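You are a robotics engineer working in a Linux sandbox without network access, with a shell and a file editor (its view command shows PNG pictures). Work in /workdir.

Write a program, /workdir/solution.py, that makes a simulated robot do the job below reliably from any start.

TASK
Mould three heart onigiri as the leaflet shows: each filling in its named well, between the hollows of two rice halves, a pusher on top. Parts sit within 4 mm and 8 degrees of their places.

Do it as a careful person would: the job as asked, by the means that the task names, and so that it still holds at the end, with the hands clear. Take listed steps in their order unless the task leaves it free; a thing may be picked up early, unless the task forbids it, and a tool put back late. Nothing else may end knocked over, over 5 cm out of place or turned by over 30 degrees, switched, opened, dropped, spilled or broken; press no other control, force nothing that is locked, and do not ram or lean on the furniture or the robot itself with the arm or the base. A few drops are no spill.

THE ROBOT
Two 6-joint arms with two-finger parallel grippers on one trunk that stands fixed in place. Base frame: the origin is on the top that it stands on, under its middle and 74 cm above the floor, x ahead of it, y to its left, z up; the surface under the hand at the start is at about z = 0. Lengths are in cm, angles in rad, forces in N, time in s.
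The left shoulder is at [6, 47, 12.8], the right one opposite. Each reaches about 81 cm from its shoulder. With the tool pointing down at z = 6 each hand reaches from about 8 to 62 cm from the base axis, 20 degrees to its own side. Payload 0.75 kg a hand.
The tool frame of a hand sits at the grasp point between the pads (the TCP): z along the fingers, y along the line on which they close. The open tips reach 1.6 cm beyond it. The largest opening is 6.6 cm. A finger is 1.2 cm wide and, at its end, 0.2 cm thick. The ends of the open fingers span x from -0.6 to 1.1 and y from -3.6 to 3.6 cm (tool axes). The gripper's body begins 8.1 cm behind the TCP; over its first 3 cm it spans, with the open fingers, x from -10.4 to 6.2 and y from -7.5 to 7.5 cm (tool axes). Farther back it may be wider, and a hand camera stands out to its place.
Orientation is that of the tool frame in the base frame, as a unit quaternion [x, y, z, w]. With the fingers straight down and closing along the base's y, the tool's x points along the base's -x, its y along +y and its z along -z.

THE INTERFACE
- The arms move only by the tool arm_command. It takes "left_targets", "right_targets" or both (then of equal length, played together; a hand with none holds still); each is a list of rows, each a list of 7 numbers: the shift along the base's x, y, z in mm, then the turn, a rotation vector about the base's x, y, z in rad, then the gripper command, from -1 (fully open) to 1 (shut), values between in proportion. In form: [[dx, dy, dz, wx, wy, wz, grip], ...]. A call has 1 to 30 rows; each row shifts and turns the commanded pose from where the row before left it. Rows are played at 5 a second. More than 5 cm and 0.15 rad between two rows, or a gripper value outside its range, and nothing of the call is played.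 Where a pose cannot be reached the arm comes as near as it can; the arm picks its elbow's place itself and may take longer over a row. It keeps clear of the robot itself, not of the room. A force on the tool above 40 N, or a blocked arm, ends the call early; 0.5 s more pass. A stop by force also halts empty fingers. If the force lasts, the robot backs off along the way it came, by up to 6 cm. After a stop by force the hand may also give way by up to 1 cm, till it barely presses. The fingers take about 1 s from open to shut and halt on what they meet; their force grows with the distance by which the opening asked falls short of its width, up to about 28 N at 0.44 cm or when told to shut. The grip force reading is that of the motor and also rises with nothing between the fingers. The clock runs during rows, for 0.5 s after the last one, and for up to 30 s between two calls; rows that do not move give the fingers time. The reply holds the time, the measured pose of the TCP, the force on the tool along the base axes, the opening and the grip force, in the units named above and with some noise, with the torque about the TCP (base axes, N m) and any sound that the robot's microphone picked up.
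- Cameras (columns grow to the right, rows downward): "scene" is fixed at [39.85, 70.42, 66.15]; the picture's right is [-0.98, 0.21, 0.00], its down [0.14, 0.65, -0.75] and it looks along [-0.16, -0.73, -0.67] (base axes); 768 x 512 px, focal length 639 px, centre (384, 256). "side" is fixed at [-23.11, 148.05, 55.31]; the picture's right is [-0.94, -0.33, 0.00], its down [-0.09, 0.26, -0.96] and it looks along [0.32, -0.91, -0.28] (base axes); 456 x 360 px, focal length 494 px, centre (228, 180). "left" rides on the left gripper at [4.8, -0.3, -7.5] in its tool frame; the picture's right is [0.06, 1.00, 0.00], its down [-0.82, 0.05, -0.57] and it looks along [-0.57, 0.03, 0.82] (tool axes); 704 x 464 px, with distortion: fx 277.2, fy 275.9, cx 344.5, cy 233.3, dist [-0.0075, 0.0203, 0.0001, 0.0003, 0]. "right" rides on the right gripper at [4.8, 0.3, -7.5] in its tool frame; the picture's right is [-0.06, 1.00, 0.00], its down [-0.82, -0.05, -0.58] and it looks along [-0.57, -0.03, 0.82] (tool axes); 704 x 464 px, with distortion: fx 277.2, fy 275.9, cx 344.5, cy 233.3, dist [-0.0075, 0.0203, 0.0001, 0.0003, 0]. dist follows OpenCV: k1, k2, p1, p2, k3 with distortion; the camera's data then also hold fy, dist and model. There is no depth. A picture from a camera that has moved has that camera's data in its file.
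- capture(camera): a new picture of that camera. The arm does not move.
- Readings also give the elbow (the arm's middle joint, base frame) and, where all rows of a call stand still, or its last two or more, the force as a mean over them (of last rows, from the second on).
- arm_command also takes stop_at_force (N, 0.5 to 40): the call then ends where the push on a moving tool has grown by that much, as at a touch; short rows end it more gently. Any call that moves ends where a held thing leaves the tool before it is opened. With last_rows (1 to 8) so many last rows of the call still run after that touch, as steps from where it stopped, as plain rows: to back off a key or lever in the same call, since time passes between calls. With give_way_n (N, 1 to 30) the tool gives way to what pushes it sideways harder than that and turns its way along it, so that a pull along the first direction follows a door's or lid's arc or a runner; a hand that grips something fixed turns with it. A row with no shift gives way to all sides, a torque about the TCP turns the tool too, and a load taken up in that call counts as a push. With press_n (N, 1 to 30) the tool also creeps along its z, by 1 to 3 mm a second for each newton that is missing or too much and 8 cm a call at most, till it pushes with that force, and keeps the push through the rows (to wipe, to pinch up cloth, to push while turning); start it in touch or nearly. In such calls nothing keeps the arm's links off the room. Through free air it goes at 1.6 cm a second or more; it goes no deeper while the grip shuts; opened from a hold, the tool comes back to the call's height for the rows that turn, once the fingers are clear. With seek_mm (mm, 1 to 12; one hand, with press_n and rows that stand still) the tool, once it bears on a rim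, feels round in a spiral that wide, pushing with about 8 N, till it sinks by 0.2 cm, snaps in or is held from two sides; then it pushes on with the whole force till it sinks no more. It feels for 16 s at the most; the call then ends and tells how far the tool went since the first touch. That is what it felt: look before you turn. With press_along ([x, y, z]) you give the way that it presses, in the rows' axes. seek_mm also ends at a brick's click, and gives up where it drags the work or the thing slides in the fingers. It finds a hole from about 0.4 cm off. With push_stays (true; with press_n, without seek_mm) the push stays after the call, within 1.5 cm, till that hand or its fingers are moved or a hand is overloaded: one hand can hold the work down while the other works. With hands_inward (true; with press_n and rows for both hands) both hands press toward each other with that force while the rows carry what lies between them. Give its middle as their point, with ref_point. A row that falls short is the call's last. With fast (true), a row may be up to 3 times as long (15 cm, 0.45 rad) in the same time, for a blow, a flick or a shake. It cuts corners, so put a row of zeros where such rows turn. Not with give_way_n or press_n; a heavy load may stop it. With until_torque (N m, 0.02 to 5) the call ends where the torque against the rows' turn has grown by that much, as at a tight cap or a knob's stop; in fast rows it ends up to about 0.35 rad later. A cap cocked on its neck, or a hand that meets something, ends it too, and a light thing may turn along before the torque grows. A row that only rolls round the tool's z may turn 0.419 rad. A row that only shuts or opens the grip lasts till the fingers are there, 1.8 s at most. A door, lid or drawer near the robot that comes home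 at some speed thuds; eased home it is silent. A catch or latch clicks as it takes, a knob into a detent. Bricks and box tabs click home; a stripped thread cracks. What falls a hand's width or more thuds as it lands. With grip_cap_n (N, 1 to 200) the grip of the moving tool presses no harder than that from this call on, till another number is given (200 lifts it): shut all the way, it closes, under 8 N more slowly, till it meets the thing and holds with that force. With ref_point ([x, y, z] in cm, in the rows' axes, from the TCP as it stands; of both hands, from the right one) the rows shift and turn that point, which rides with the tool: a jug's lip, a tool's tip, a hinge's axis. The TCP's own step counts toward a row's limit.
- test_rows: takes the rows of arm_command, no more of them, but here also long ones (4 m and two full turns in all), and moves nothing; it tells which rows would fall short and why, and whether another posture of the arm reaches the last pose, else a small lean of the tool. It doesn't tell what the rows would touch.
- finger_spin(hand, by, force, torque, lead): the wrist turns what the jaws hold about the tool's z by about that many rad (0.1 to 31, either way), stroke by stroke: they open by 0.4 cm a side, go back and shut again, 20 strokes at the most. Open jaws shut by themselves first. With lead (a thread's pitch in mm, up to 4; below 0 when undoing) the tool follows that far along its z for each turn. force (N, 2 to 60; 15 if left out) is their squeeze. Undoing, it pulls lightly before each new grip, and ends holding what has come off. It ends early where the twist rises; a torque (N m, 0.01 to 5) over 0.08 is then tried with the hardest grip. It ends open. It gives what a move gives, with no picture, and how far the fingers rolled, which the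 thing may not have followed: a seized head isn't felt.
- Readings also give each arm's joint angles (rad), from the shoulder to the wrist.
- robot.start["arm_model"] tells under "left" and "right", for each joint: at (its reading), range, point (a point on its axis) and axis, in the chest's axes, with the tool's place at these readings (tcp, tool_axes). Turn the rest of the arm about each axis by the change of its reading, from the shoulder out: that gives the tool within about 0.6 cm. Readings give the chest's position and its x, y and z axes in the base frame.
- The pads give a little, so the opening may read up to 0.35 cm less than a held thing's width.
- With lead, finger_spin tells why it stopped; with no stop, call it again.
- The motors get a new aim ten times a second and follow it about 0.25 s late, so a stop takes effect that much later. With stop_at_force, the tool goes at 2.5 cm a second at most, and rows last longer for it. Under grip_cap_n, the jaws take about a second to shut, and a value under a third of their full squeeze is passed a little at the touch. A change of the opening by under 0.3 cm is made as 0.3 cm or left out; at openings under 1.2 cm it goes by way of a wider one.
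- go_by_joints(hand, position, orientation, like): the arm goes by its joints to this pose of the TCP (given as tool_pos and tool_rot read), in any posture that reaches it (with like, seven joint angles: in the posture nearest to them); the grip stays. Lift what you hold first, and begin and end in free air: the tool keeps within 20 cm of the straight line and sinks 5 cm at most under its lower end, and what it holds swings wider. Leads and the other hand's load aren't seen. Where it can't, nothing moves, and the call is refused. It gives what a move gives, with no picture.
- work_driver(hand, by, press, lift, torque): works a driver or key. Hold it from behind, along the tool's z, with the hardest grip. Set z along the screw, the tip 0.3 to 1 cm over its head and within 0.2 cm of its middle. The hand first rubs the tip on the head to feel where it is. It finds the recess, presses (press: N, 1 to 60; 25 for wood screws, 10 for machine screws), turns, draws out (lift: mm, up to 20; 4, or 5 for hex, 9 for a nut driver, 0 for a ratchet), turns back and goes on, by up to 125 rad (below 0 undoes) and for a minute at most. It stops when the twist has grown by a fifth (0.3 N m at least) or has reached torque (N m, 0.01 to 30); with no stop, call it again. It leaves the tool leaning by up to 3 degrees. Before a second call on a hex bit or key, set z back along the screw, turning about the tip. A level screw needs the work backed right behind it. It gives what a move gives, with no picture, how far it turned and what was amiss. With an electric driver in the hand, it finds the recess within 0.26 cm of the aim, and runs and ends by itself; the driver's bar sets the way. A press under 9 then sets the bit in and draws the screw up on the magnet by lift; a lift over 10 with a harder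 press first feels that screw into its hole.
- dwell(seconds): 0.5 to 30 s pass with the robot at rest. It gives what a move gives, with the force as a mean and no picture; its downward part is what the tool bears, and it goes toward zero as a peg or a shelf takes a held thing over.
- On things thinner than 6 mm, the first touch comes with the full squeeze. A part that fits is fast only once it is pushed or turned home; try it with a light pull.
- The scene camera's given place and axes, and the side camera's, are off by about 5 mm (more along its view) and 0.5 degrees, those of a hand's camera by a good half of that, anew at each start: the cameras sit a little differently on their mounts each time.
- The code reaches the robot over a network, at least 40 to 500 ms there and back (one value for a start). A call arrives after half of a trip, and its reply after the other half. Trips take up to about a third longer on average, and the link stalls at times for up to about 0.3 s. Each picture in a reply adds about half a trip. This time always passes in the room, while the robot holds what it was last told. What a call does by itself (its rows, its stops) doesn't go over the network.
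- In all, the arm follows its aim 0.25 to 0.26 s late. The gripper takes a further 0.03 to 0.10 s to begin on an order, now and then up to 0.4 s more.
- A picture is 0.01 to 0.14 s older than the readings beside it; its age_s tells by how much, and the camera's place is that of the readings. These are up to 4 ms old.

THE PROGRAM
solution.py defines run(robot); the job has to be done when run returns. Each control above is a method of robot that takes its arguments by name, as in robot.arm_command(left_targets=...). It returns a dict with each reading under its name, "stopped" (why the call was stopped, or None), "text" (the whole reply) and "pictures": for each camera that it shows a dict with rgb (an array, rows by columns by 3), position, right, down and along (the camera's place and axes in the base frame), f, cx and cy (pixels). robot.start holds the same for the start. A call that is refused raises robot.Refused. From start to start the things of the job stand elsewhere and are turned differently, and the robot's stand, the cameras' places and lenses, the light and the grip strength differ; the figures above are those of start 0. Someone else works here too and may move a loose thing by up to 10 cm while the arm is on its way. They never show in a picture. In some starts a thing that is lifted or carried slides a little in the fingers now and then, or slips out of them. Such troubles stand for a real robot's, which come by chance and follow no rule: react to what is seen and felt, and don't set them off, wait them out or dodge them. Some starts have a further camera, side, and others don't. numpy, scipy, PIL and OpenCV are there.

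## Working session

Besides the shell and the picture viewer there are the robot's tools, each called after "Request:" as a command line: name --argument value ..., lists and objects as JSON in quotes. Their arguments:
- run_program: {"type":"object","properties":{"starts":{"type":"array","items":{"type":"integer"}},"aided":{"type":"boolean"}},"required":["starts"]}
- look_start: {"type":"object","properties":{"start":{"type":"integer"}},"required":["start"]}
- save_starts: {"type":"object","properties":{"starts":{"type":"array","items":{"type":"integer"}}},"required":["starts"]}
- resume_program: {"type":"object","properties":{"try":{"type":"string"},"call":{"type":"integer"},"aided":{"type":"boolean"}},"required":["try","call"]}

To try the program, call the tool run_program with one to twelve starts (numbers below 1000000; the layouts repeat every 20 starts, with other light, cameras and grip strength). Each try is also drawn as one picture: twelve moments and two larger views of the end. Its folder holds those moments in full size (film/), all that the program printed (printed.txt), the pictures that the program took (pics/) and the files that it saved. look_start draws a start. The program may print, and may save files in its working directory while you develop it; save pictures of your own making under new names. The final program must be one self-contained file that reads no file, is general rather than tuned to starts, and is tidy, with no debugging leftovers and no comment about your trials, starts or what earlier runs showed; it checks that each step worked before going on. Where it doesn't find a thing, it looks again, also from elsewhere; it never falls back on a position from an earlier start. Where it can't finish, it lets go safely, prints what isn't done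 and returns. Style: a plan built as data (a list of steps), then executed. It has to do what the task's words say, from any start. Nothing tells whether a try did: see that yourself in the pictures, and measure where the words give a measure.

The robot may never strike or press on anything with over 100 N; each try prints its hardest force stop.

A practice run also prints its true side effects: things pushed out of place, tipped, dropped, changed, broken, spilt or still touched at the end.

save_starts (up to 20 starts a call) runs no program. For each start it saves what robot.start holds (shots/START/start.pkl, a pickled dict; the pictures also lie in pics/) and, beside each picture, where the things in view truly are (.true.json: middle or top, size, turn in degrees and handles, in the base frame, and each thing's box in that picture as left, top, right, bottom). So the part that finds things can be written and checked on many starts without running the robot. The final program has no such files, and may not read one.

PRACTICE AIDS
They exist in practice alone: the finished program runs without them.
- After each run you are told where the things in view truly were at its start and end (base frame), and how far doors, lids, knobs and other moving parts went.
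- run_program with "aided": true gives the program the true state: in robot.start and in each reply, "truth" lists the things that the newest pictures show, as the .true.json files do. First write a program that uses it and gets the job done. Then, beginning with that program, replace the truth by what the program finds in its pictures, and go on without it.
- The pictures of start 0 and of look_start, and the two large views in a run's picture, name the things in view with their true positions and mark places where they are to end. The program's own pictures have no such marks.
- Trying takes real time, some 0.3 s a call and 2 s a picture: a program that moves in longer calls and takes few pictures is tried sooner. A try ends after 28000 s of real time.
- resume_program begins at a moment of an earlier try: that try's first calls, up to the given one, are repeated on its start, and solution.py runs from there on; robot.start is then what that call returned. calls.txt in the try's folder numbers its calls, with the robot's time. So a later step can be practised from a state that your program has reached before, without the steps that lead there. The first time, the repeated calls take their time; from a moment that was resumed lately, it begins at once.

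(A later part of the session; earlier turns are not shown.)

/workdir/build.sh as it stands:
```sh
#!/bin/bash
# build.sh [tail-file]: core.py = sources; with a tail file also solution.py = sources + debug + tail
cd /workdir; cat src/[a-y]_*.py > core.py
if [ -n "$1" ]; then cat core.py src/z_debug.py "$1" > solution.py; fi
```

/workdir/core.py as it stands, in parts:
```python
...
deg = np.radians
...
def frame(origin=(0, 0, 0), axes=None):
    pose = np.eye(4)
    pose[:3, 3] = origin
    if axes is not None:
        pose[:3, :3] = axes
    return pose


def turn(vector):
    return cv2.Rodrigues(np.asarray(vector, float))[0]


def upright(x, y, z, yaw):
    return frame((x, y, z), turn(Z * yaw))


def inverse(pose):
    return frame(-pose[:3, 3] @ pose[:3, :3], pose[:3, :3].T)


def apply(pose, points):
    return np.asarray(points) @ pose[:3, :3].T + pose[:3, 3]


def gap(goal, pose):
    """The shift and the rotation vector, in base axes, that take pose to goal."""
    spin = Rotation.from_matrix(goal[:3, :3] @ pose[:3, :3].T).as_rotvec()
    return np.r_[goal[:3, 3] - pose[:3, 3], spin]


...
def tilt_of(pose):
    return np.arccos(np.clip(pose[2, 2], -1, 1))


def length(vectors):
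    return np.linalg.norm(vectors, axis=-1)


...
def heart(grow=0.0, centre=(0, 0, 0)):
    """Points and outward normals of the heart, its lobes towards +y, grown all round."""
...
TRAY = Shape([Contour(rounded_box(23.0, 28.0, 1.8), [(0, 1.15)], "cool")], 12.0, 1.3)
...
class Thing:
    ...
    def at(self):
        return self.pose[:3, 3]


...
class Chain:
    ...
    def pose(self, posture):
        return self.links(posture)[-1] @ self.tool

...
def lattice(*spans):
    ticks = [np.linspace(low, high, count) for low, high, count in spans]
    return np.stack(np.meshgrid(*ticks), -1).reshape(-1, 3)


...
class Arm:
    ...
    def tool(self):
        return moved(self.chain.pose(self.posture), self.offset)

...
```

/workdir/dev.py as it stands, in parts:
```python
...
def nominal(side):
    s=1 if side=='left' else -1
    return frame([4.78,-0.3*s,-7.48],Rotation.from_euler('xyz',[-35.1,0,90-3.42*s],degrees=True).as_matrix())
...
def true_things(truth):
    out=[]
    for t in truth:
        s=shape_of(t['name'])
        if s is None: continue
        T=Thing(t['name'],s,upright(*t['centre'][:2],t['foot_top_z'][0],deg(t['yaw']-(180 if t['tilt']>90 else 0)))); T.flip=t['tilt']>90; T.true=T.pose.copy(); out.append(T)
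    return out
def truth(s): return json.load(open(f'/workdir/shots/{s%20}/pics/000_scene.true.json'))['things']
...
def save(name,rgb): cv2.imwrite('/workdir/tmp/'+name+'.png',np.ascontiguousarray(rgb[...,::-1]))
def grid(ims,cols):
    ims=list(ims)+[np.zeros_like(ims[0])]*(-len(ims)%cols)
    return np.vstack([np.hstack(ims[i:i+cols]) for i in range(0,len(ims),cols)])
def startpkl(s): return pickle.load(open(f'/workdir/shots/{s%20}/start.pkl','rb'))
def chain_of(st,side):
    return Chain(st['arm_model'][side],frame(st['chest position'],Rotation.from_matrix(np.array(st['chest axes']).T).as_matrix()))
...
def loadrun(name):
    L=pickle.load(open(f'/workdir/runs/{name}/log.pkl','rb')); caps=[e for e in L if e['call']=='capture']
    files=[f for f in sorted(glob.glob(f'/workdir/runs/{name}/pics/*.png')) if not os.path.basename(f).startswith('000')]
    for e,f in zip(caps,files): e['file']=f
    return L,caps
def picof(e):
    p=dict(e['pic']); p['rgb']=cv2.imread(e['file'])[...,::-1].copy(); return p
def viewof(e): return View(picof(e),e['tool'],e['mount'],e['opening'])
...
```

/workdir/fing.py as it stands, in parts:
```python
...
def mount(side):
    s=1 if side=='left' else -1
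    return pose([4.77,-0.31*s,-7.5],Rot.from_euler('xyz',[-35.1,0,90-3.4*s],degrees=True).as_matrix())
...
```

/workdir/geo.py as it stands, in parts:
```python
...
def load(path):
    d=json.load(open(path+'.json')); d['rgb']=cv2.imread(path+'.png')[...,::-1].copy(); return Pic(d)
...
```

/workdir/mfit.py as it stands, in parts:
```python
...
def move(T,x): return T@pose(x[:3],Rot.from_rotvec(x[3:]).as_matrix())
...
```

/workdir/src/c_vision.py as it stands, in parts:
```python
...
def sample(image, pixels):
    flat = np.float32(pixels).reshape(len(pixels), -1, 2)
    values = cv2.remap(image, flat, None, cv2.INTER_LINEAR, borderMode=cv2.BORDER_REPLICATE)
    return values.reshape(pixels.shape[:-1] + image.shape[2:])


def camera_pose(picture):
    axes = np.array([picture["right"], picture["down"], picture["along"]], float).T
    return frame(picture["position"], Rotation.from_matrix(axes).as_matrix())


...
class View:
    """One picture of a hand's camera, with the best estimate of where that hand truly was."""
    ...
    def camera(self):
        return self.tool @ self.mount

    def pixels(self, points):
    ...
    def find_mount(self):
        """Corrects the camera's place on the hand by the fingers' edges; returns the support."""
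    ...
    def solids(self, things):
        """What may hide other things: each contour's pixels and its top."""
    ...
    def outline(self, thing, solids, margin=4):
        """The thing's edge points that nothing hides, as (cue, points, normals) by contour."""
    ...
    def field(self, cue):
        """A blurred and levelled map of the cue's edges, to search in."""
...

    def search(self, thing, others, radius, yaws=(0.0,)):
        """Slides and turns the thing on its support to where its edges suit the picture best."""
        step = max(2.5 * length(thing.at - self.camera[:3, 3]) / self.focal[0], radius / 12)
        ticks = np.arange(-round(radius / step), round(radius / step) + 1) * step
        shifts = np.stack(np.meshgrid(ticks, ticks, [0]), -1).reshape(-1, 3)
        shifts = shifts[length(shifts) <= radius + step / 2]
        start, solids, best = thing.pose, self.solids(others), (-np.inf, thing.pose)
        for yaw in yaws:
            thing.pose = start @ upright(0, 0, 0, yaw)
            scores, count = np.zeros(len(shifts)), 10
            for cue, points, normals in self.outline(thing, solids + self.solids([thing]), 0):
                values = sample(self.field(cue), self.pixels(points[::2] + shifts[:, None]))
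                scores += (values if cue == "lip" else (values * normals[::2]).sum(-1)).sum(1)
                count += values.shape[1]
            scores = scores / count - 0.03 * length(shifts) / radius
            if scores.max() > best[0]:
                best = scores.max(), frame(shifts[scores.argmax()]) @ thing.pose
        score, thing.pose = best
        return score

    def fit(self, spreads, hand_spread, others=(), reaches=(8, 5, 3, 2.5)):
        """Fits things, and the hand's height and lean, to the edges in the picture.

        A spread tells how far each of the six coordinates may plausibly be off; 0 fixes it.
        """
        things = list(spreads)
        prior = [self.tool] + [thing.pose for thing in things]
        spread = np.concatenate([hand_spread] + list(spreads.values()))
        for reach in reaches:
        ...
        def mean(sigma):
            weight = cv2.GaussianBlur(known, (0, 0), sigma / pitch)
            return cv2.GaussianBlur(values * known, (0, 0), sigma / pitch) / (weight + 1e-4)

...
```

View /workdir/tmp/v.png

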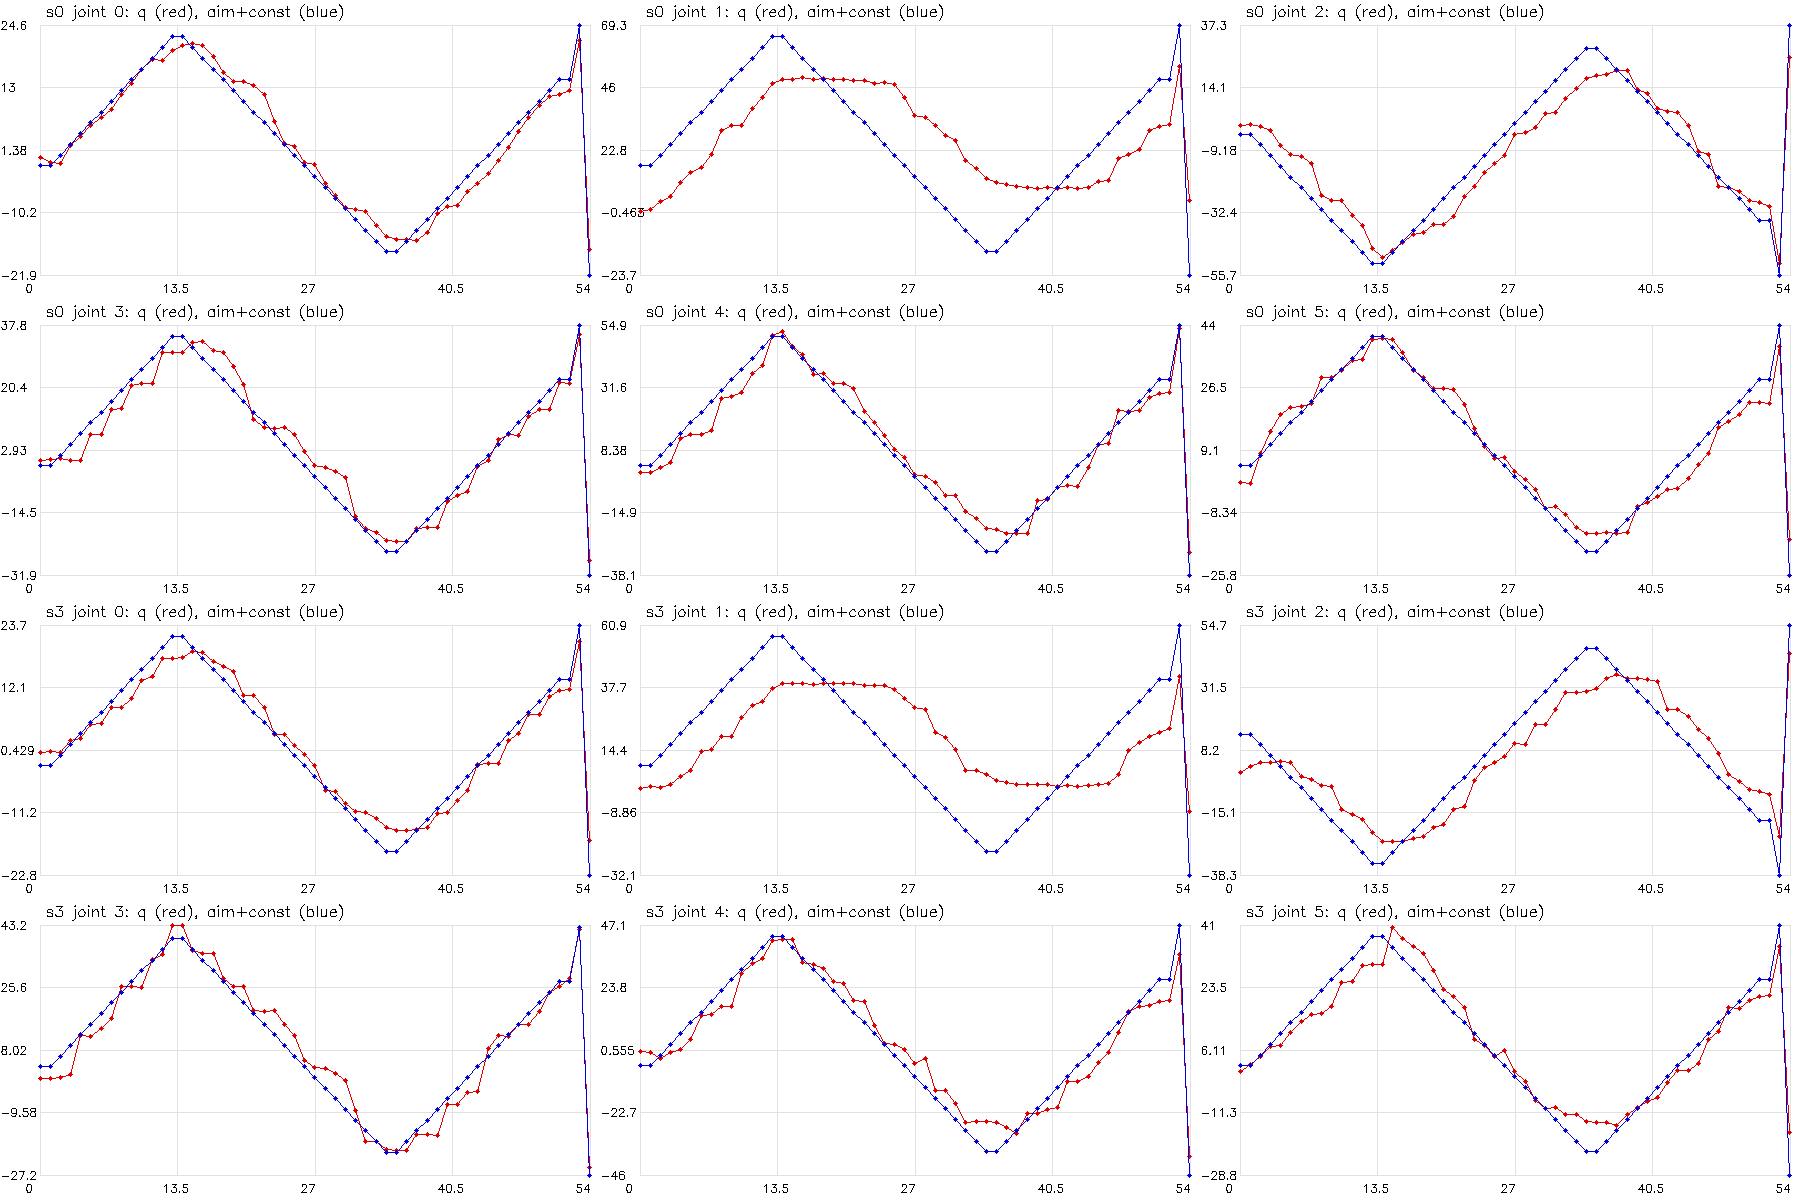

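```bash
cd /workdir && cat > tmp/flow.py <<'E'
from dev import *
L,caps=loadrun('005_start8')
def norm(e):
    g=np.log(np.float32(picof(e)['rgb']).mean(2)+10); d=cv2.GaussianBlur(g,(0,0),1.0)-cv2.GaussianBlur(g,(0,0),5); s=np.sqrt(cv2.GaussianBlur(d*d,(0,0),8)+1e-4)
    return np.uint8(np.clip(128+40*d/s,0,255))
ims=[]
idx={e['n']:i for i,e in enumerate(caps)}
for a,b in ((idx[20],idx[49]+1),(idx[73],idx[99]+1),(idx[122],idx[148]+1)):
    ref=caps[a]; v=viewof(ref)
    part=min([t for t in ref['things'] if t['name']=='lower half'],key=lambda t:length(t['pose'][:3,3]-ref['tool'][:3,3]))['pose']
    P=lattice((-2.6,2.6,18),(-2.4,2.4,17),(1.5,1.5,1)); w,o=heart(); k=length(P[:,None,:2]-w[:,:2]).argmin(1); P=P[((w[k]-P)*o[k]).sum(1)>0.4]; P=P[length(P[:,:2])>1.2]
    U=np.float32(v.pixels(apply(part,P))); A=norm(ref); K=np.array([[v.focal[0],0,v.centre[0]],[0,v.focal[1],v.centre[1]],[0,0,1]]); T0=inverse(v.camera)@part
    print(ref['n'],ref['where'][1:4],len(P))
    for e in caps[a+1:b]:
        if 'things' not in e: continue
        V,ok,err=cv2.calcOpticalFlowPyrLK(A,norm(e),U,None,winSize=(15,15),maxLevel=2)
        r0=cv2.Rodrigues(T0[:3,:3])[0]; t0=T0[:3,3].copy().reshape(3,1)
        g=err[:,0]<np.median(err)*1.5
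        _,r,t=cv2.solvePnP(P[g],V[g].astype(float),K,v.lens,r0,t0,True); T=frame(t[:,0],turn(r[:,0]))
        res=length(cv2.projectPoints(P[g],r,t,K,v.lens)[0][:,0]-V[g])
        d=gap(v.mount@T,v.mount@T0); d2=gap(e['in_hand'],v.mount@T0)
        print('  ',e['n'],'flow',np.median(V-U,0),'move(tool axes)',d[:3],np.degrees(d[3:]),'res %.2f'%np.median(res),'| my estimate',d2[:3],np.degrees(d2[3:]), 'tilt by flow %.1f'%np.degrees(tilt_of(viewof(e).camera@T)),'true tilt',max(t.get('tilt',0) for t in e['r']['truth'] if t.get('tilt',0)<90))
    ims+=[cv2.resize(picof(caps[i])['rgb'][90:290,260:460],None,fx=2,fy=2) for i in (a,a+1,a+2,b-1)]
save('v',grid(ims,4))
E
python tmp/flow.py
```

```text
20 ['sight_part', 'new', 'pick'] 78
   22 flow [-0.02  0.06] move(tool axes) [-0.   -0.02 -0.01] [ 0.54 -0.2   0.35] res 0.12 | my estimate [-0.02  0.03  0.05] [-1.97  0.02 -0.94] tilt by flow 0.8 true tilt 0
   24 flow [1.61 1.62] move(tool axes) [ 0.09 -0.28 -0.73] [  9.95 -10.89   9.03] res 2.52 | my estimate [-0.02  0.03  0.01] [-2.06 -0.55 -1.25] tilt by flow 21.8 true tilt 6
   27 flow [1.56 1.53] move(tool axes) [-0.08  0.12 -0.11] [-2.79 -2.97 -0.64] res 1.02 | my estimate [-0.02  0.07 -0.02] [-2.71 -1.08 -1.27] tilt by flow 2.7 true tilt 2
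   32 flow [1.42 1.44] move(tool axes) [-0.11  0.16 -0.18] [-4.54 -5.18 -1.65] res 1.18 | my estimate [-0.06  0.09  0.05] [-5.02 -1.23 -2.57] tilt by flow 4.9 true tilt 3
   37 flow [1.25 1.34] move(tool axes) [-0.1   0.12 -0.1 ] [-3.22 -3.89 -0.98] res 1.05 | my estimate [-0.05  0.13  0.13] [-7.05 -0.5  -3.34] tilt by flow 4.4 true tilt 6
   42 flow [1.12 1.35] move(tool axes) [-0.12  0.18 -0.3 ] [-5.74 -7.64 -2.09] res 1.47 | my estimate [-0.07  0.13  0.09] [-6.7  -0.99 -3.37] tilt by flow 8.1 true tilt 9
   49 flow [0.89 1.24] move(tool axes) [-0.12  0.11  0.06] [-2.73 -2.26 -0.67] res 1.10 | my estimate [-0.07  0.14  0.15] [-7.36 -0.9  -3.74] tilt by flow 4.9 true tilt 7
73 ['sight_part', 'new', 'pick'] 78
   75 flow [0.05 0.01] move(tool axes) [-0.   -0.   -0.01] [ 0.22 -0.26  0.1 ] res 0.11 | my estimate [-0.02  0.02  0.05] [-1.51 -0.13 -0.68] tilt by flow 0.6 true tilt 0
   77 flow [1.85 1.53] move(tool axes) [ 0.36  0.34 -0.06] [-10.73  15.73  -4.04] res 2.07 | my estimate [0.01 0.06 0.02] [-2.04  0.26 -1.45] tilt by flow 16.8 true tilt 5
   80 flow [2.02 1.49] move(tool axes) [-0.16  0.2  -0.36] [-5.5  -9.98 -1.58] res 1.83 | my estimate [0.   0.07 0.03] [-2.82 -0.26 -1.74] tilt by flow 11.2 true tilt 3
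   84 flow [1.81 1.35] move(tool axes) [-0.18  0.2  -0.53] [ -5.85 -14.15  -1.94] res 1.81 | my estimate [-0.02  0.12  0.06] [-5.15 -0.62 -2.76] tilt by flow 14.1 true tilt 5
   89 flow [1.7  1.28] move(tool axes) [-0.17  0.15 -0.35] [ -3.5  -10.79  -0.78] res 1.90 | my estimate [-0.03  0.14  0.06] [-6.17 -0.79 -3.33] tilt by flow 10.5 true tilt 8
   92 flow [1.79 1.13] move(tool axes) [-0.07  0.18 -0.03] [-4.45 -1.4  -1.22] res 1.28 | my estimate [-0.02  0.14  0.1 ] [-7.71 -0.56 -3.31] tilt by flow 2.3 true tilt 8
   99 flow [1.24 1.1 ] move(tool axes) [-0.    0.02  0.06] [1.05 2.32 1.06] res 1.08 | my estimate [-0.03  0.19  0.14] [-8.51 -0.43 -3.73] tilt by flow 10.6 true tilt 10
122 ['sight_part', 'new', 'pick'] 78
   124 flow [0.06 0.05] move(tool axes) [0.01 0.   0.01] [0.07 0.49 0.03] res 0.17 | my estimate [0.01 0.01 0.02] [ 0.04  0.93 -0.1 ] tilt by flow 0.3 true tilt 1
   126 flow [ 3.27 -0.22] move(tool axes) [ 0.31  0.69 -0.93] [-24.53  -0.05  -7.99] res 3.48 | my estimate [ 0.04  0.15 -0.17] [-0.36 -1.03 -3.4 ] tilt by flow 22.5 true tilt 5
   129 flow [ 2.73 -0.53] move(tool axes) [ 0.17  0.58 -0.63] [-20.51  -2.91  -7.12] res 2.49 | my estimate [ 0.06  0.22 -0.16] [-3.05 -4.27 -5.9 ] tilt by flow 19.9 true tilt 2
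   133 flow [ 2.79 -0.6 ] move(tool axes) [-0.03  0.21 -0.2 ] [-5.63 -5.74 -1.57] res 1.42 | my estimate [0.01 0.12 0.06] [-4.07  1.75 -2.73] tilt by flow 1.6 true tilt 6
   138 flow [ 2.84 -0.47] move(tool axes) [ 0.04  0.33 -0.24] [-10.99  -2.38  -3.21] res 1.42 | my estimate [0.04 0.15 0.07] [-4.45  4.54 -2.79] tilt by flow 8.0 true tilt 6
   143 flow [ 3.05 -0.43] move(tool axes) [ 0.26  0.61 -0.62] [-21.71   2.16  -6.43] res 3.00 | my estimate [0.06 0.19 0.07] [-4.88  4.94 -3.87] tilt by flow 17.8 true tilt 8
   148 flow [ 2.57 -1.43] move(tool axes) [-0.06  0.05 -0.2 ] [ 0.96 -8.19  0.58] res 1.39 | my estimate [0.03 0.13 0.09] [-3.9   3.25 -3.39] tilt by flow 15.6 true tilt 12
```

View /workdir/tmp/v.png

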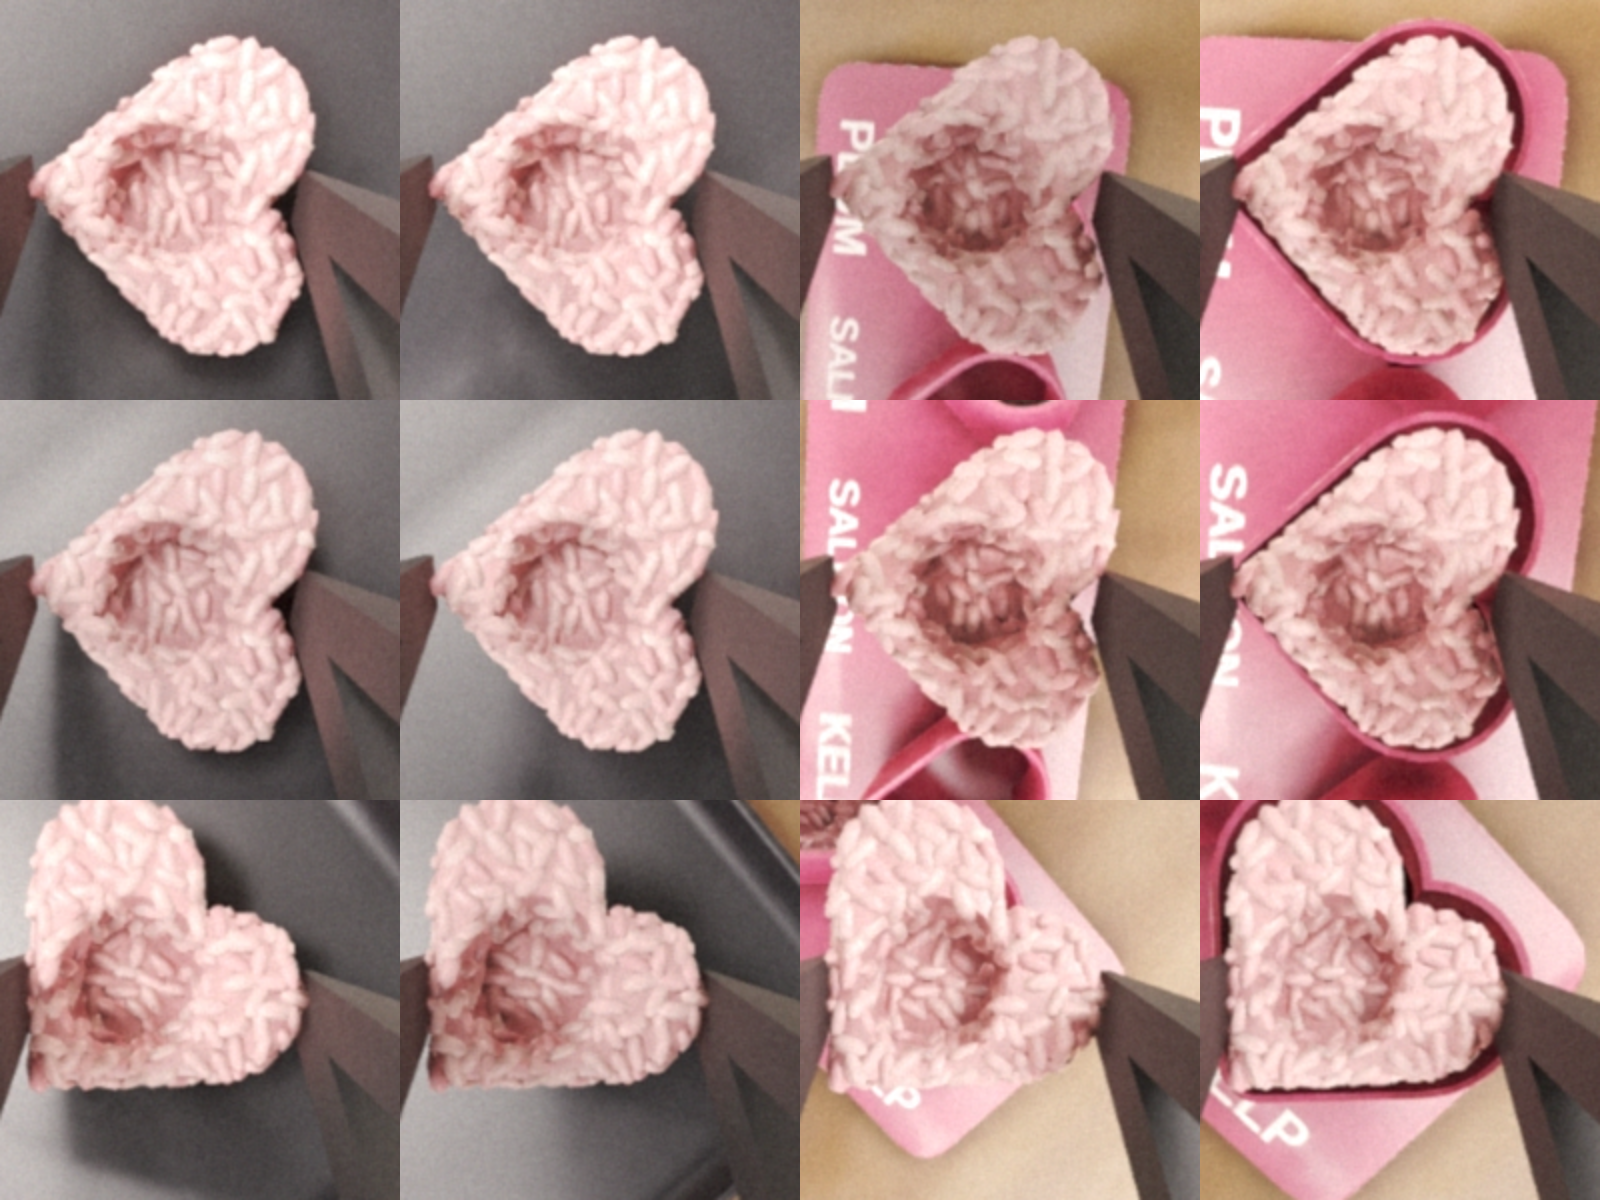

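```bash
cd /workdir && python - <<'E'
p='src/c_vision.py'; s=open(p).read()
a=s.index('    def search(self'); b=s.index('    def fit(self')
s=s[:a]+'''    def search(self, things, others, radius, yaws=(0.0,)):
        """Slides and turns things as one, about the first, to where their edges suit best."""
        pivot, starts = things[0].at, [thing.pose for thing in things]
        step = max(2.5 * length(pivot - self.camera[:3, 3]) / self.focal[0], radius / 12)
        ticks = np.arange(-round(radius / step), round(radius / step) + 1) * step
        shifts = np.stack(np.meshgrid(ticks, ticks, [0]), -1).reshape(-1, 3)
        shifts = shifts[length(shifts) <= radius + step / 2]
        hiding, best = self.solids(others), (-np.inf, np.eye(4))
        for yaw in yaws:
            swing = upright(*pivot, yaw) @ frame(-pivot)
            scores, count = np.zeros(len(shifts)), 10
            for thing, start in zip(things, starts):
                thing.pose = swing @ start
                for cue, points, normals in self.outline(thing, hiding + self.solids([thing]), 0):
                    values = sample(self.field(cue), self.pixels(points[::2] + shifts[:, None]))
                    scores += (values if cue == "lip" else (values * normals[::2]).sum(-1)).sum(1)
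                    count += values.shape[1]
            scores = scores / count - 0.03 * length(shifts) / radius
            if scores.max() > best[0]:
                best = scores.max(), frame(shifts[scores.argmax()]) @ swing
        for thing, start in zip(things, starts):
            thing.pose = best[1] @ start
        return best[0]

'''+s[b:]
open(p,'w').write(s)
E
./build.sh; cat >> dev.py <<'E'
def dataset(runs):
    """(tag, view at the read pose, true static things) for the captures of aided runs"""
    for name in runs:
        L,caps=loadrun(name)
        for i,e in enumerate(caps):
            if 'mount' not in e: continue
            p=picof(e); side=e['side']; st=startpkl(int(name.split('start')[1])); c=chain_of(st,side)
            nom=inverse(c.tool)@camera_pose(st['pictures'][side]) if int(name.split('start')[1])<20 else nominal(side)
            v=View(p,camera_pose(p)@inverse(nom),e['mount'],e['opening'])
            T=true_things([t for t in e['r']['truth'] if 'centre' in t and 'foot_top_z' in t])
            yield (name,i,e),v,[t for t in T if t.shape is not TRAY]
def register(v,T):
    """fit the hand to true things; returns those used"""
    held=[t for t in T if t.at[2]>0.5]; T=[t for t in T if t.at[2]<=0.5]; sol=v.solids(T+held)
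    for t in T: v.outline(t,sol)
    G=sorted([t for t in T if t.shown>0.25 and length(t.at-v.tool[:3,3])<(45 if v.tool[2,3]>17 else 24)],key=lambda t:length(t.at-v.tool[:3,3]))
    if not G: return [],held
    oth=[t for t in T if t not in G]+held
    p0=G[0].pose.copy(); v.search(G,oth,3.5,deg([-12,-9,-6,-3,0,3,6,9,12])); back=p0@inverse(G[0].pose); v.tool=back@v.tool
    for t in G: t.pose=t.true.copy()
    v.fit({t:np.array([.03,.03,0,0,0,.005]) for t in G},np.array([1,1,1,.08,.08,.08]),oth,(18,14,10,7,5,3,3,2.5))
    return G,oth
E
cat > tmp/reg.py <<'E'
from dev import *
out=[]
mounts=pickle.load(open('tmp/mounts.pkl','rb'))
def items():
    yield from dataset(['005_start0','005_start3','005_start8'])
    for s in range(20):
        st=startpkl(s)
        for side in ('left','right'):
            c=chain_of(st,side); p=st['pictures'][side]; v=View(p,c.tool,inverse(c.tool)@camera_pose(p),6.6); v.find_mount()
            yield (f'shot{s}',side,None),v,[t for t in true_things(truth(s)) if t.shape is not TRAY]
for (name,i,e),v,T in items():
    read=v.tool.copy(); G,oth=register(v,T); d=gap(v.tool,read)
    print(name,i,e and e['n'],'z %.0f'%read[2,3],'offset',d[:3],np.degrees(d[3:]).round(1),' '.join('%s%.1f'%(t.name[0],t.support) for t in G))
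    out.append(dict(tag=(name,i),pic=dict(rgb=np.uint8(np.clip(picof(e)['rgb'] if e else startpkl(int(name[4:]))['pictures'][i]['rgb'],0,255)),f=v.focal[0],fy=v.focal[1],cx=v.centre[0],cy=v.centre[1],dist=v.lens),tool=v.tool,read=read,mount=v.mount,opening=v.opening,G=[(t.name,t.pose,t.flip,t.support) for t in G],oth=[(t.name,t.pose,t.flip,0) for t in oth]))
pickle.dump(out,open('tmp/reg.pkl','wb'))
E
time python tmp/reg.py
```

```text
005_start0 0 4 z 11 offset [0.38 0.58 0.41] [ 1.7  0.5 -0.4] r1.0 r1.0 r1.0 r0.9 r1.0
005_start0 1 7 z 5 offset [0.22 0.53 0.26] [ 1.6  0.4 -0.8] r1.0 r1.0 r0.8 r0.8 r1.0
005_start0 2 14 z 3 offset [0.2  0.57 0.3 ] [ 0.9  0.8 -1.1] r0.9 r0.9 r0.6 r1.0 r0.9
005_start0 3 16 z 3 offset [0.18 0.52 0.38] [ 1.1  1.2 -1.2] r0.9 r0.9 r0.6 r0.9
005_start0 4 18 z 5 offset [0.26 0.35 0.17] [ 2.4  0.2 -0.3] r0.9 r0.8 r0.9
005_start0 5 20 z 12 offset [0.33 0.33 0.05] [ 2.3 -0.2  0.1] t1.0 r0.8 r1.0
005_start0 6 23 z 10 offset [0.35 0.32 0.04] [2.4 0.3 0. ] t0.9 r0.8
005_start0 7 28 z 9 offset [ 0.37  0.33 -0.01] [ 2.5  0.6 -0.2] t0.8 r0.8
005_start0 8 33 z 9 offset [ 0.37  0.35 -0.02] [ 2.4  0.7 -0.3] t0.8 r0.7
005_start0 9 40 z 7 offset [ 0.31  0.38 -0.01] [ 2.3  0.5 -0.3] t0.9 r0.8
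005_start0 11 45 z 11 offset [0.25 0.4  0.03] [ 1.9 -0.5  0.1] t0.9 r0.8
005_start0 12 48 z 11 offset [0.1  0.49 0.24] [ 1.3  0.5 -0.6] r1.0 r1.0 r0.7 r0.9 r0.8
005_start0 13 51 z 5 offset [-0.04  0.4   0.2 ] [ 1.1  0.4 -0.8] r1.0 r1.0 r0.9 r0.7
005_start3 0 4 z 11 offset [-0.35 -0.14  0.73] [-3.   2.2  3.4] r1.0 r1.0 r1.0 r1.0 r1.0
005_start8 0 4 z 10 offset [-0.13  0.1   0.48] [-1.3  2.7  1. ] r1.0 r1.0 r0.9 r0.9 r1.0
005_start8 1 7 z 4 offset [-0.2   0.24  0.51] [-2.   3.4  1. ] r1.0 r0.9 r0.7 r0.7
005_start8 2 14 z 3 offset [-0.26  0.18  0.46] [-1.3  3.   1.2] r1.0 r0.9
005_start8 3 20 z 2 offset [-0.26  0.1   0.55] [-0.7  3.4  1.5] r0.9 r0.8
005_start8 4 22 z 5 offset [-0.18  0.48  0.96] [-3.3  5.   0.2] r0.9 r0.7 r0.9
005_start8 5 24 z 11 offset [0.07 0.33 0.05] [-0.8  2.3  0. ] t0.8 p0.7 s0.6
005_start8 6 27 z 10 offset [0.12 0.35 0.09] [-0.8  2.4  0.2] t0.8 p0.7 s0.6
005_start8 7 32 z 8 offset [0.09 0.33 0.11] [-0.7  2.2  0.2] t0.8 p0.7 s0.3
005_start8 8 37 z 8 offset [0.13 0.37 0.08] [-0.8  2.3  0.6] t0.8
005_start8 9 42 z 8 offset [0.1  0.34 0.07] [-0.7  2.3  0.4] t0.8
005_start8 10 49 z 7 offset [0.08 0.39 0.11] [-0.7  2.3  0.6] t0.6
005_start8 12 54 z 12 offset [0.09 0.38 0.03] [-0.7  2.3 -0. ] t0.8 p0.4 s0.7
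005_start8 13 57 z 10 offset [-0.21  0.32  0.27] [-2.5  1.8  0.8] r1.0 r1.0 r0.8 r0.8 r1.0
005_start8 14 60 z 5 offset [-0.13  0.13  0.47] [-0.3  3.6  1.1] r1.0 r0.8
005_start8 15 67 z 3 offset [-0.23  0.25  0.47] [-1.9  3.4  1. ] r0.9 r0.7
005_start8 16 73 z 3 offset [-0.35  0.24  0.49] [-1.5  3.   0.9] r0.8 r0.7
005_start8 17 75 z 5 offset [-0.65  0.13 -0.02] [-1.2 -0.6  1.2] r0.9
005_start8 18 77 z 12 offset [-0.    0.44  0.18] [-1.   2.1  0.2] t0.7 k0.6 p0.6
005_start8 19 80 z 9 offset [0.02 0.34 0.12] [-0.2  2.1  0.4] t0.7 k0.6
005_start8 20 84 z 8 offset [-0.    0.4   0.12] [-0.6  2.1  0.7] t0.7
005_start8 21 89 z 8 offset [0.04 0.36 0.09] [-0.5  2.2  0.6] t0.7
005_start8 22 92 z 8 offset [0.03 0.37 0.11] [-0.5  2.2  0.6] t0.7
005_start8 23 99 z 7 offset [0.02 0.35 0.11] [-0.5  2.2  0.6] t0.6
005_start8 25 104 z 11 offset [0.05 0.31 0.1 ] [-0.5  2.2  0.3] t0.7
005_start8 26 107 z 10 offset [-0.32  0.38  0.39] [-2.   1.   0.1] r1.0 r0.6 r0.6
005_start8 27 110 z 5 offset [-0.25  0.51  0.37] [-3.9  0.9  0.6] r0.9 r0.6 r0.6
005_start8 28 117 z 3 offset [-0.19  0.41  0.44] [-3.   3.9  1.2] r0.9 r0.6
005_start8 29 122 z 3 offset [-0.21  0.43  0.48] [-3.4  2.6  1.4] r0.8 r0.5
005_start8 30 124 z 5 offset [-0.09  0.16  0.63] [-3.8  2.7 -0.2] r0.4 r0.8
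005_start8 31 126 z 12 offset [0.05 0.32 0.33] [-0.7  1.9  0.7] t1.0
005_start8 32 129 z 9 offset [0.15 0.32 0.38] [-0.8  1.7  1. ] t0.9
005_start8 33 133 z 8 offset [0.19 0.35 0.34] [-0.7  1.6  1.1] t0.9
005_start8 34 138 z 8 offset [0.11 0.32 0.32] [-0.8  1.8  1. ] t0.9
005_start8 35 143 z 8 offset [0.08 0.31 0.35] [-0.7  1.8  0.9] t0.9
005_start8 36 148 z 6 offset [0.07 0.26 0.33] [-0.5  1.9  1. ] t0.6
005_start8 38 153 z 11 offset [0.11 0.33 0.36] [-0.7  2.   0.6] t0.8
005_start8 39 158 z 9 offset [ 0.4  -0.36 -0.01] [-0.8 -0.   4.1] p0.8 s0.7 k0.6 h0.6 h0.9
005_start8 40 161 z 5 offset [ 0.24 -0.17 -0.19] [-2.5 -0.6  4.5] p0.8 k0.8 s0.7 h0.7 h0.9
005_start8 41 165 z 2 offset [ 0.24 -0.19  0.14] [-0.7  1.5  4.8] p0.7 k0.0 s0.8 h0.9
005_start8 42 171 z 3 offset [ 0.21 -0.26  0.23] [0.5 2.1 4.6] p0.7 s0.7 h0.9
005_start8 43 173 z 5 offset [ 0.3  -0.11 -0.12] [-2.6 -0.2  4.2] s0.7 k0.2 h0.7 h0.8
005_start8 44 175 z 12 offset [ 0.13  0.26 -0.07] [-2.8 -2.9  3.7] t0.8
shot0 left None z 28 offset [0.47 0.14 0.15] [ 2.  -0.4  1. ] t1.0 r1.0 r1.0 r1.0 r1.0 r1.0 k0.9 p0.9 s0.9
shot0 right None z 22 offset [ 0.1  -0.22  0.14] [-0.8  1.3  5.1] k1.0 p0.9 s0.8 t0.9 h1.0 h0.9 r1.0
shot1 left None z 22 offset [0.12 0.11 0.28] [-0.1  1.7  1.6] r1.0 r1.0 r1.0 t0.9 r1.0 r0.8 r1.0
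shot1 right None z 22 offset [-0.15 -0.23  0.41] [ 1.4  2.9 -1.9] p0.8 k0.9 t0.8 h0.9 h0.8 r1.0
shot2 left None z 25 offset [0.49 0.4  0.21] [ 2.6  1.5 -0.3] r1.0 r0.9 r1.0 r1.0 t1.0 r0.9
shot2 right None z 22 offset [ 0.35 -0.47  0.2 ] [-1.5  0.9  2.4] p0.8 k0.8 t1.0 s1.0 h0.9 h1.0 h0.9 r0.9 r0.9
shot3 left None z 22 offset [-0.2  -0.15  0.47] [-2.8  2.5  1.6] r1.0 t1.0 r1.0 r1.0 r1.0 r0.5 s0.8
shot3 right None z 22 offset [-0.02  0.29  0.37] [ 1.6  3.1 -1.3] t0.8 k1.0 s0.9 h1.0 h0.9 r1.0
shot4 left None z 22 offset [-0.27 -0.72  0.28] [-2.  -1.4  1.5] r1.0 r1.0 r0.9 t0.9 r0.9 r1.0 r0.8
shot4 right None z 22 offset [-0.03 -0.4   0.28] [ 0.9  1.1 -0.9] p0.9 s0.7 h0.9 h1.0
shot5 left None z 22 offset [ 0.18 -0.4   0.3 ] [-0.6 -0.6 -1.1] r1.0 r0.9 r1.0 t1.0 r0.9 r0.8 r1.0
shot5 right None z 22 offset [ 0.27 -0.94  0.43] [1.5 3.8 2.4] p0.9 s0.8 h1.0 h1.0
shot6 left None z 22 offset [ 0.01 -0.28  0.35] [-1.2  0.5  0.9] r1.0 r1.0 r1.0 t1.0 r1.0 r0.6 r1.0 s0.9
shot6 right None z 22 offset [ 0.1  -0.22  0.35] [ 1.2  2.6 -4.7] p0.8 t0.9 k1.0 s0.9 h0.9 h0.8 r1.0
shot7 left None z 22 offset [-0.48 -0.36  0.69] [-4.2  3.1  3.1] r1.0 r1.0 t1.0 r0.9 r1.0 r0.5 r0.8 s0.9
shot7 right None z 22 offset [-0.15  0.63  0.21] [ 1.2 -1.1  1.9] k1.0 p0.8 t0.9 s0.9 h0.9 h0.9 r1.0
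shot8 left None z 24 offset [ 0.11 -0.02  0.41] [-0.9  2.  -0.5] r1.0 t0.8 r1.0 r0.9 r1.0 r1.0 r0.8 s0.9
shot8 right None z 26 offset [ 0.37  0.08 -0.04] [-2.1 -2.2  2.4] p0.9 t0.9 k0.9 s0.8 h0.9 h0.9 r1.0 r1.0
shot9 left None z 24 offset [0.28 0.16 0.28] [ 0.7  2.1 -1.9] r1.0 r1.0 r1.0 t1.0 r1.0 r1.0 r0.9 s0.9
shot9 right None z 22 offset [0.34 0.18 0.36] [-0.5  0.1  0.8] p0.8 k1.0 s0.8 t0.9 h0.9 h0.7 r0.9
shot10 left None z 22 offset [0.3  0.16 0.36] [0.4 0.9 0.4] r1.0 r1.0 r1.0 r1.0 t0.8 r1.0 r0.9
shot10 right None z 22 offset [ 0.07 -0.37  0.26] [-0.4  2.  -3.2] p1.0 s0.8 h0.9 h1.0 t0.5
shot11 left None z 22 offset [0.3  0.33 0.18] [ 2.4  1.4 -4.2] r1.0 r1.0 r1.0 r1.0 r1.0 t1.0
shot11 right None z 22 offset [-0.23  0.71  0.23] [ 2.9 -0.4  0.7] p0.9 s0.8 h0.8 h1.0 t1.0
shot12 left None z 26 offset [-0.24 -0.67  0.48] [-2.4 -1.3 -1.9] r1.0 t0.9 r1.0 r1.0 r1.0 r0.9 r1.0 s0.9
shot12 right None z 26 offset [ 0.18 -0.34  0.25] [-0.1  2.1 -5.4] p0.9 k1.0 s0.9 h1.0 t0.8 h0.8 r1.0 r0.9
shot13 left None z 22 offset [0.13 0.38 0.31] [ 0.1  2.7 -1.3] r1.0 r0.9 t0.8 r1.0 r1.0 r0.9 r1.0 s0.8
shot13 right None z 22 offset [0.19 0.41 0.21] [-1.1 -2.5  0.8] p0.8 k0.9 s0.8 t0.8 h0.9 h0.9 r0.9 r1.0
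shot14 left None z 27 offset [0.   0.58 0.96] [-2.2  6.4  0.2] r1.0 t1.0 r1.0 r1.0 r1.0 r1.0 k0.9 p1.0 s0.0
shot14 right None z 22 offset [0.43 0.51 0.03] [-2.5 -3.3  1. ] k0.9 p0.8 s0.8 t0.9 h0.8 h0.9 r0.9
shot15 left None z 22 offset [ 0.21 -0.4   0.13] [ 1.6 -2.2  0.2] r1.0 r0.9 r1.0 t1.0 r0.9 r0.8 r1.0 s0.7
shot15 right None z 22 offset [-0.43  0.49  0.29] [ 3.1  1.3 -1.4] k1.0 p0.9 s0.8 t1.0 h0.9 h0.8 r1.0
shot16 left None z 22 offset [ 0.11 -0.03  0.32] [-0.2  1.6  1.9] r1.0 r0.9 r1.0 t1.0 r1.0 r0.9 r1.0
shot16 right None z 22 offset [ 0.18 -0.11  0.27] [-0.4  0.9 -0.9] s0.9 p0.8 t1.0 h1.0 h0.8 r0.9
shot17 left None z 25 offset [-0.02 -0.67  0.23] [-1.5 -0.3 -0.3] r1.0 r0.9 r1.0 t1.0 r1.0 r0.7 r1.0 s0.9
shot17 right None z 28 offset [ 0.88 -0.23  0.24] [-2.6  1.6 -4.8] p0.8 k1.0 s0.9 h1.0 t0.9 h0.9
shot18 left None z 22 offset [ 0.26 -0.17  0.33] [ 1.1 -1.6  0.9] r1.0 r0.9 r1.0 r1.0 r0.8 t1.0
shot18 right None z 25 offset [0.66 0.09 0.13] [-3.  -1.8 -0.2] k1.0 p0.9 s0.8 h0.8 h1.0 t0.9
shot19 left None z 22 offset [ 0.01 -0.38  0.38] [-0.5 -0.1 -3.9] r1.0 r1.0 r1.0 r1.0 r0.7 t0.9
shot19 right None z 22 offset [0.35 0.4  0.32] [-0.2  0.   0.1] p0.9 k1.0 s0.8 t0.9 h1.0 h0.9 r1.0
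real	0m42.418s
user	0m49.005s
sys	0m1.468s
```

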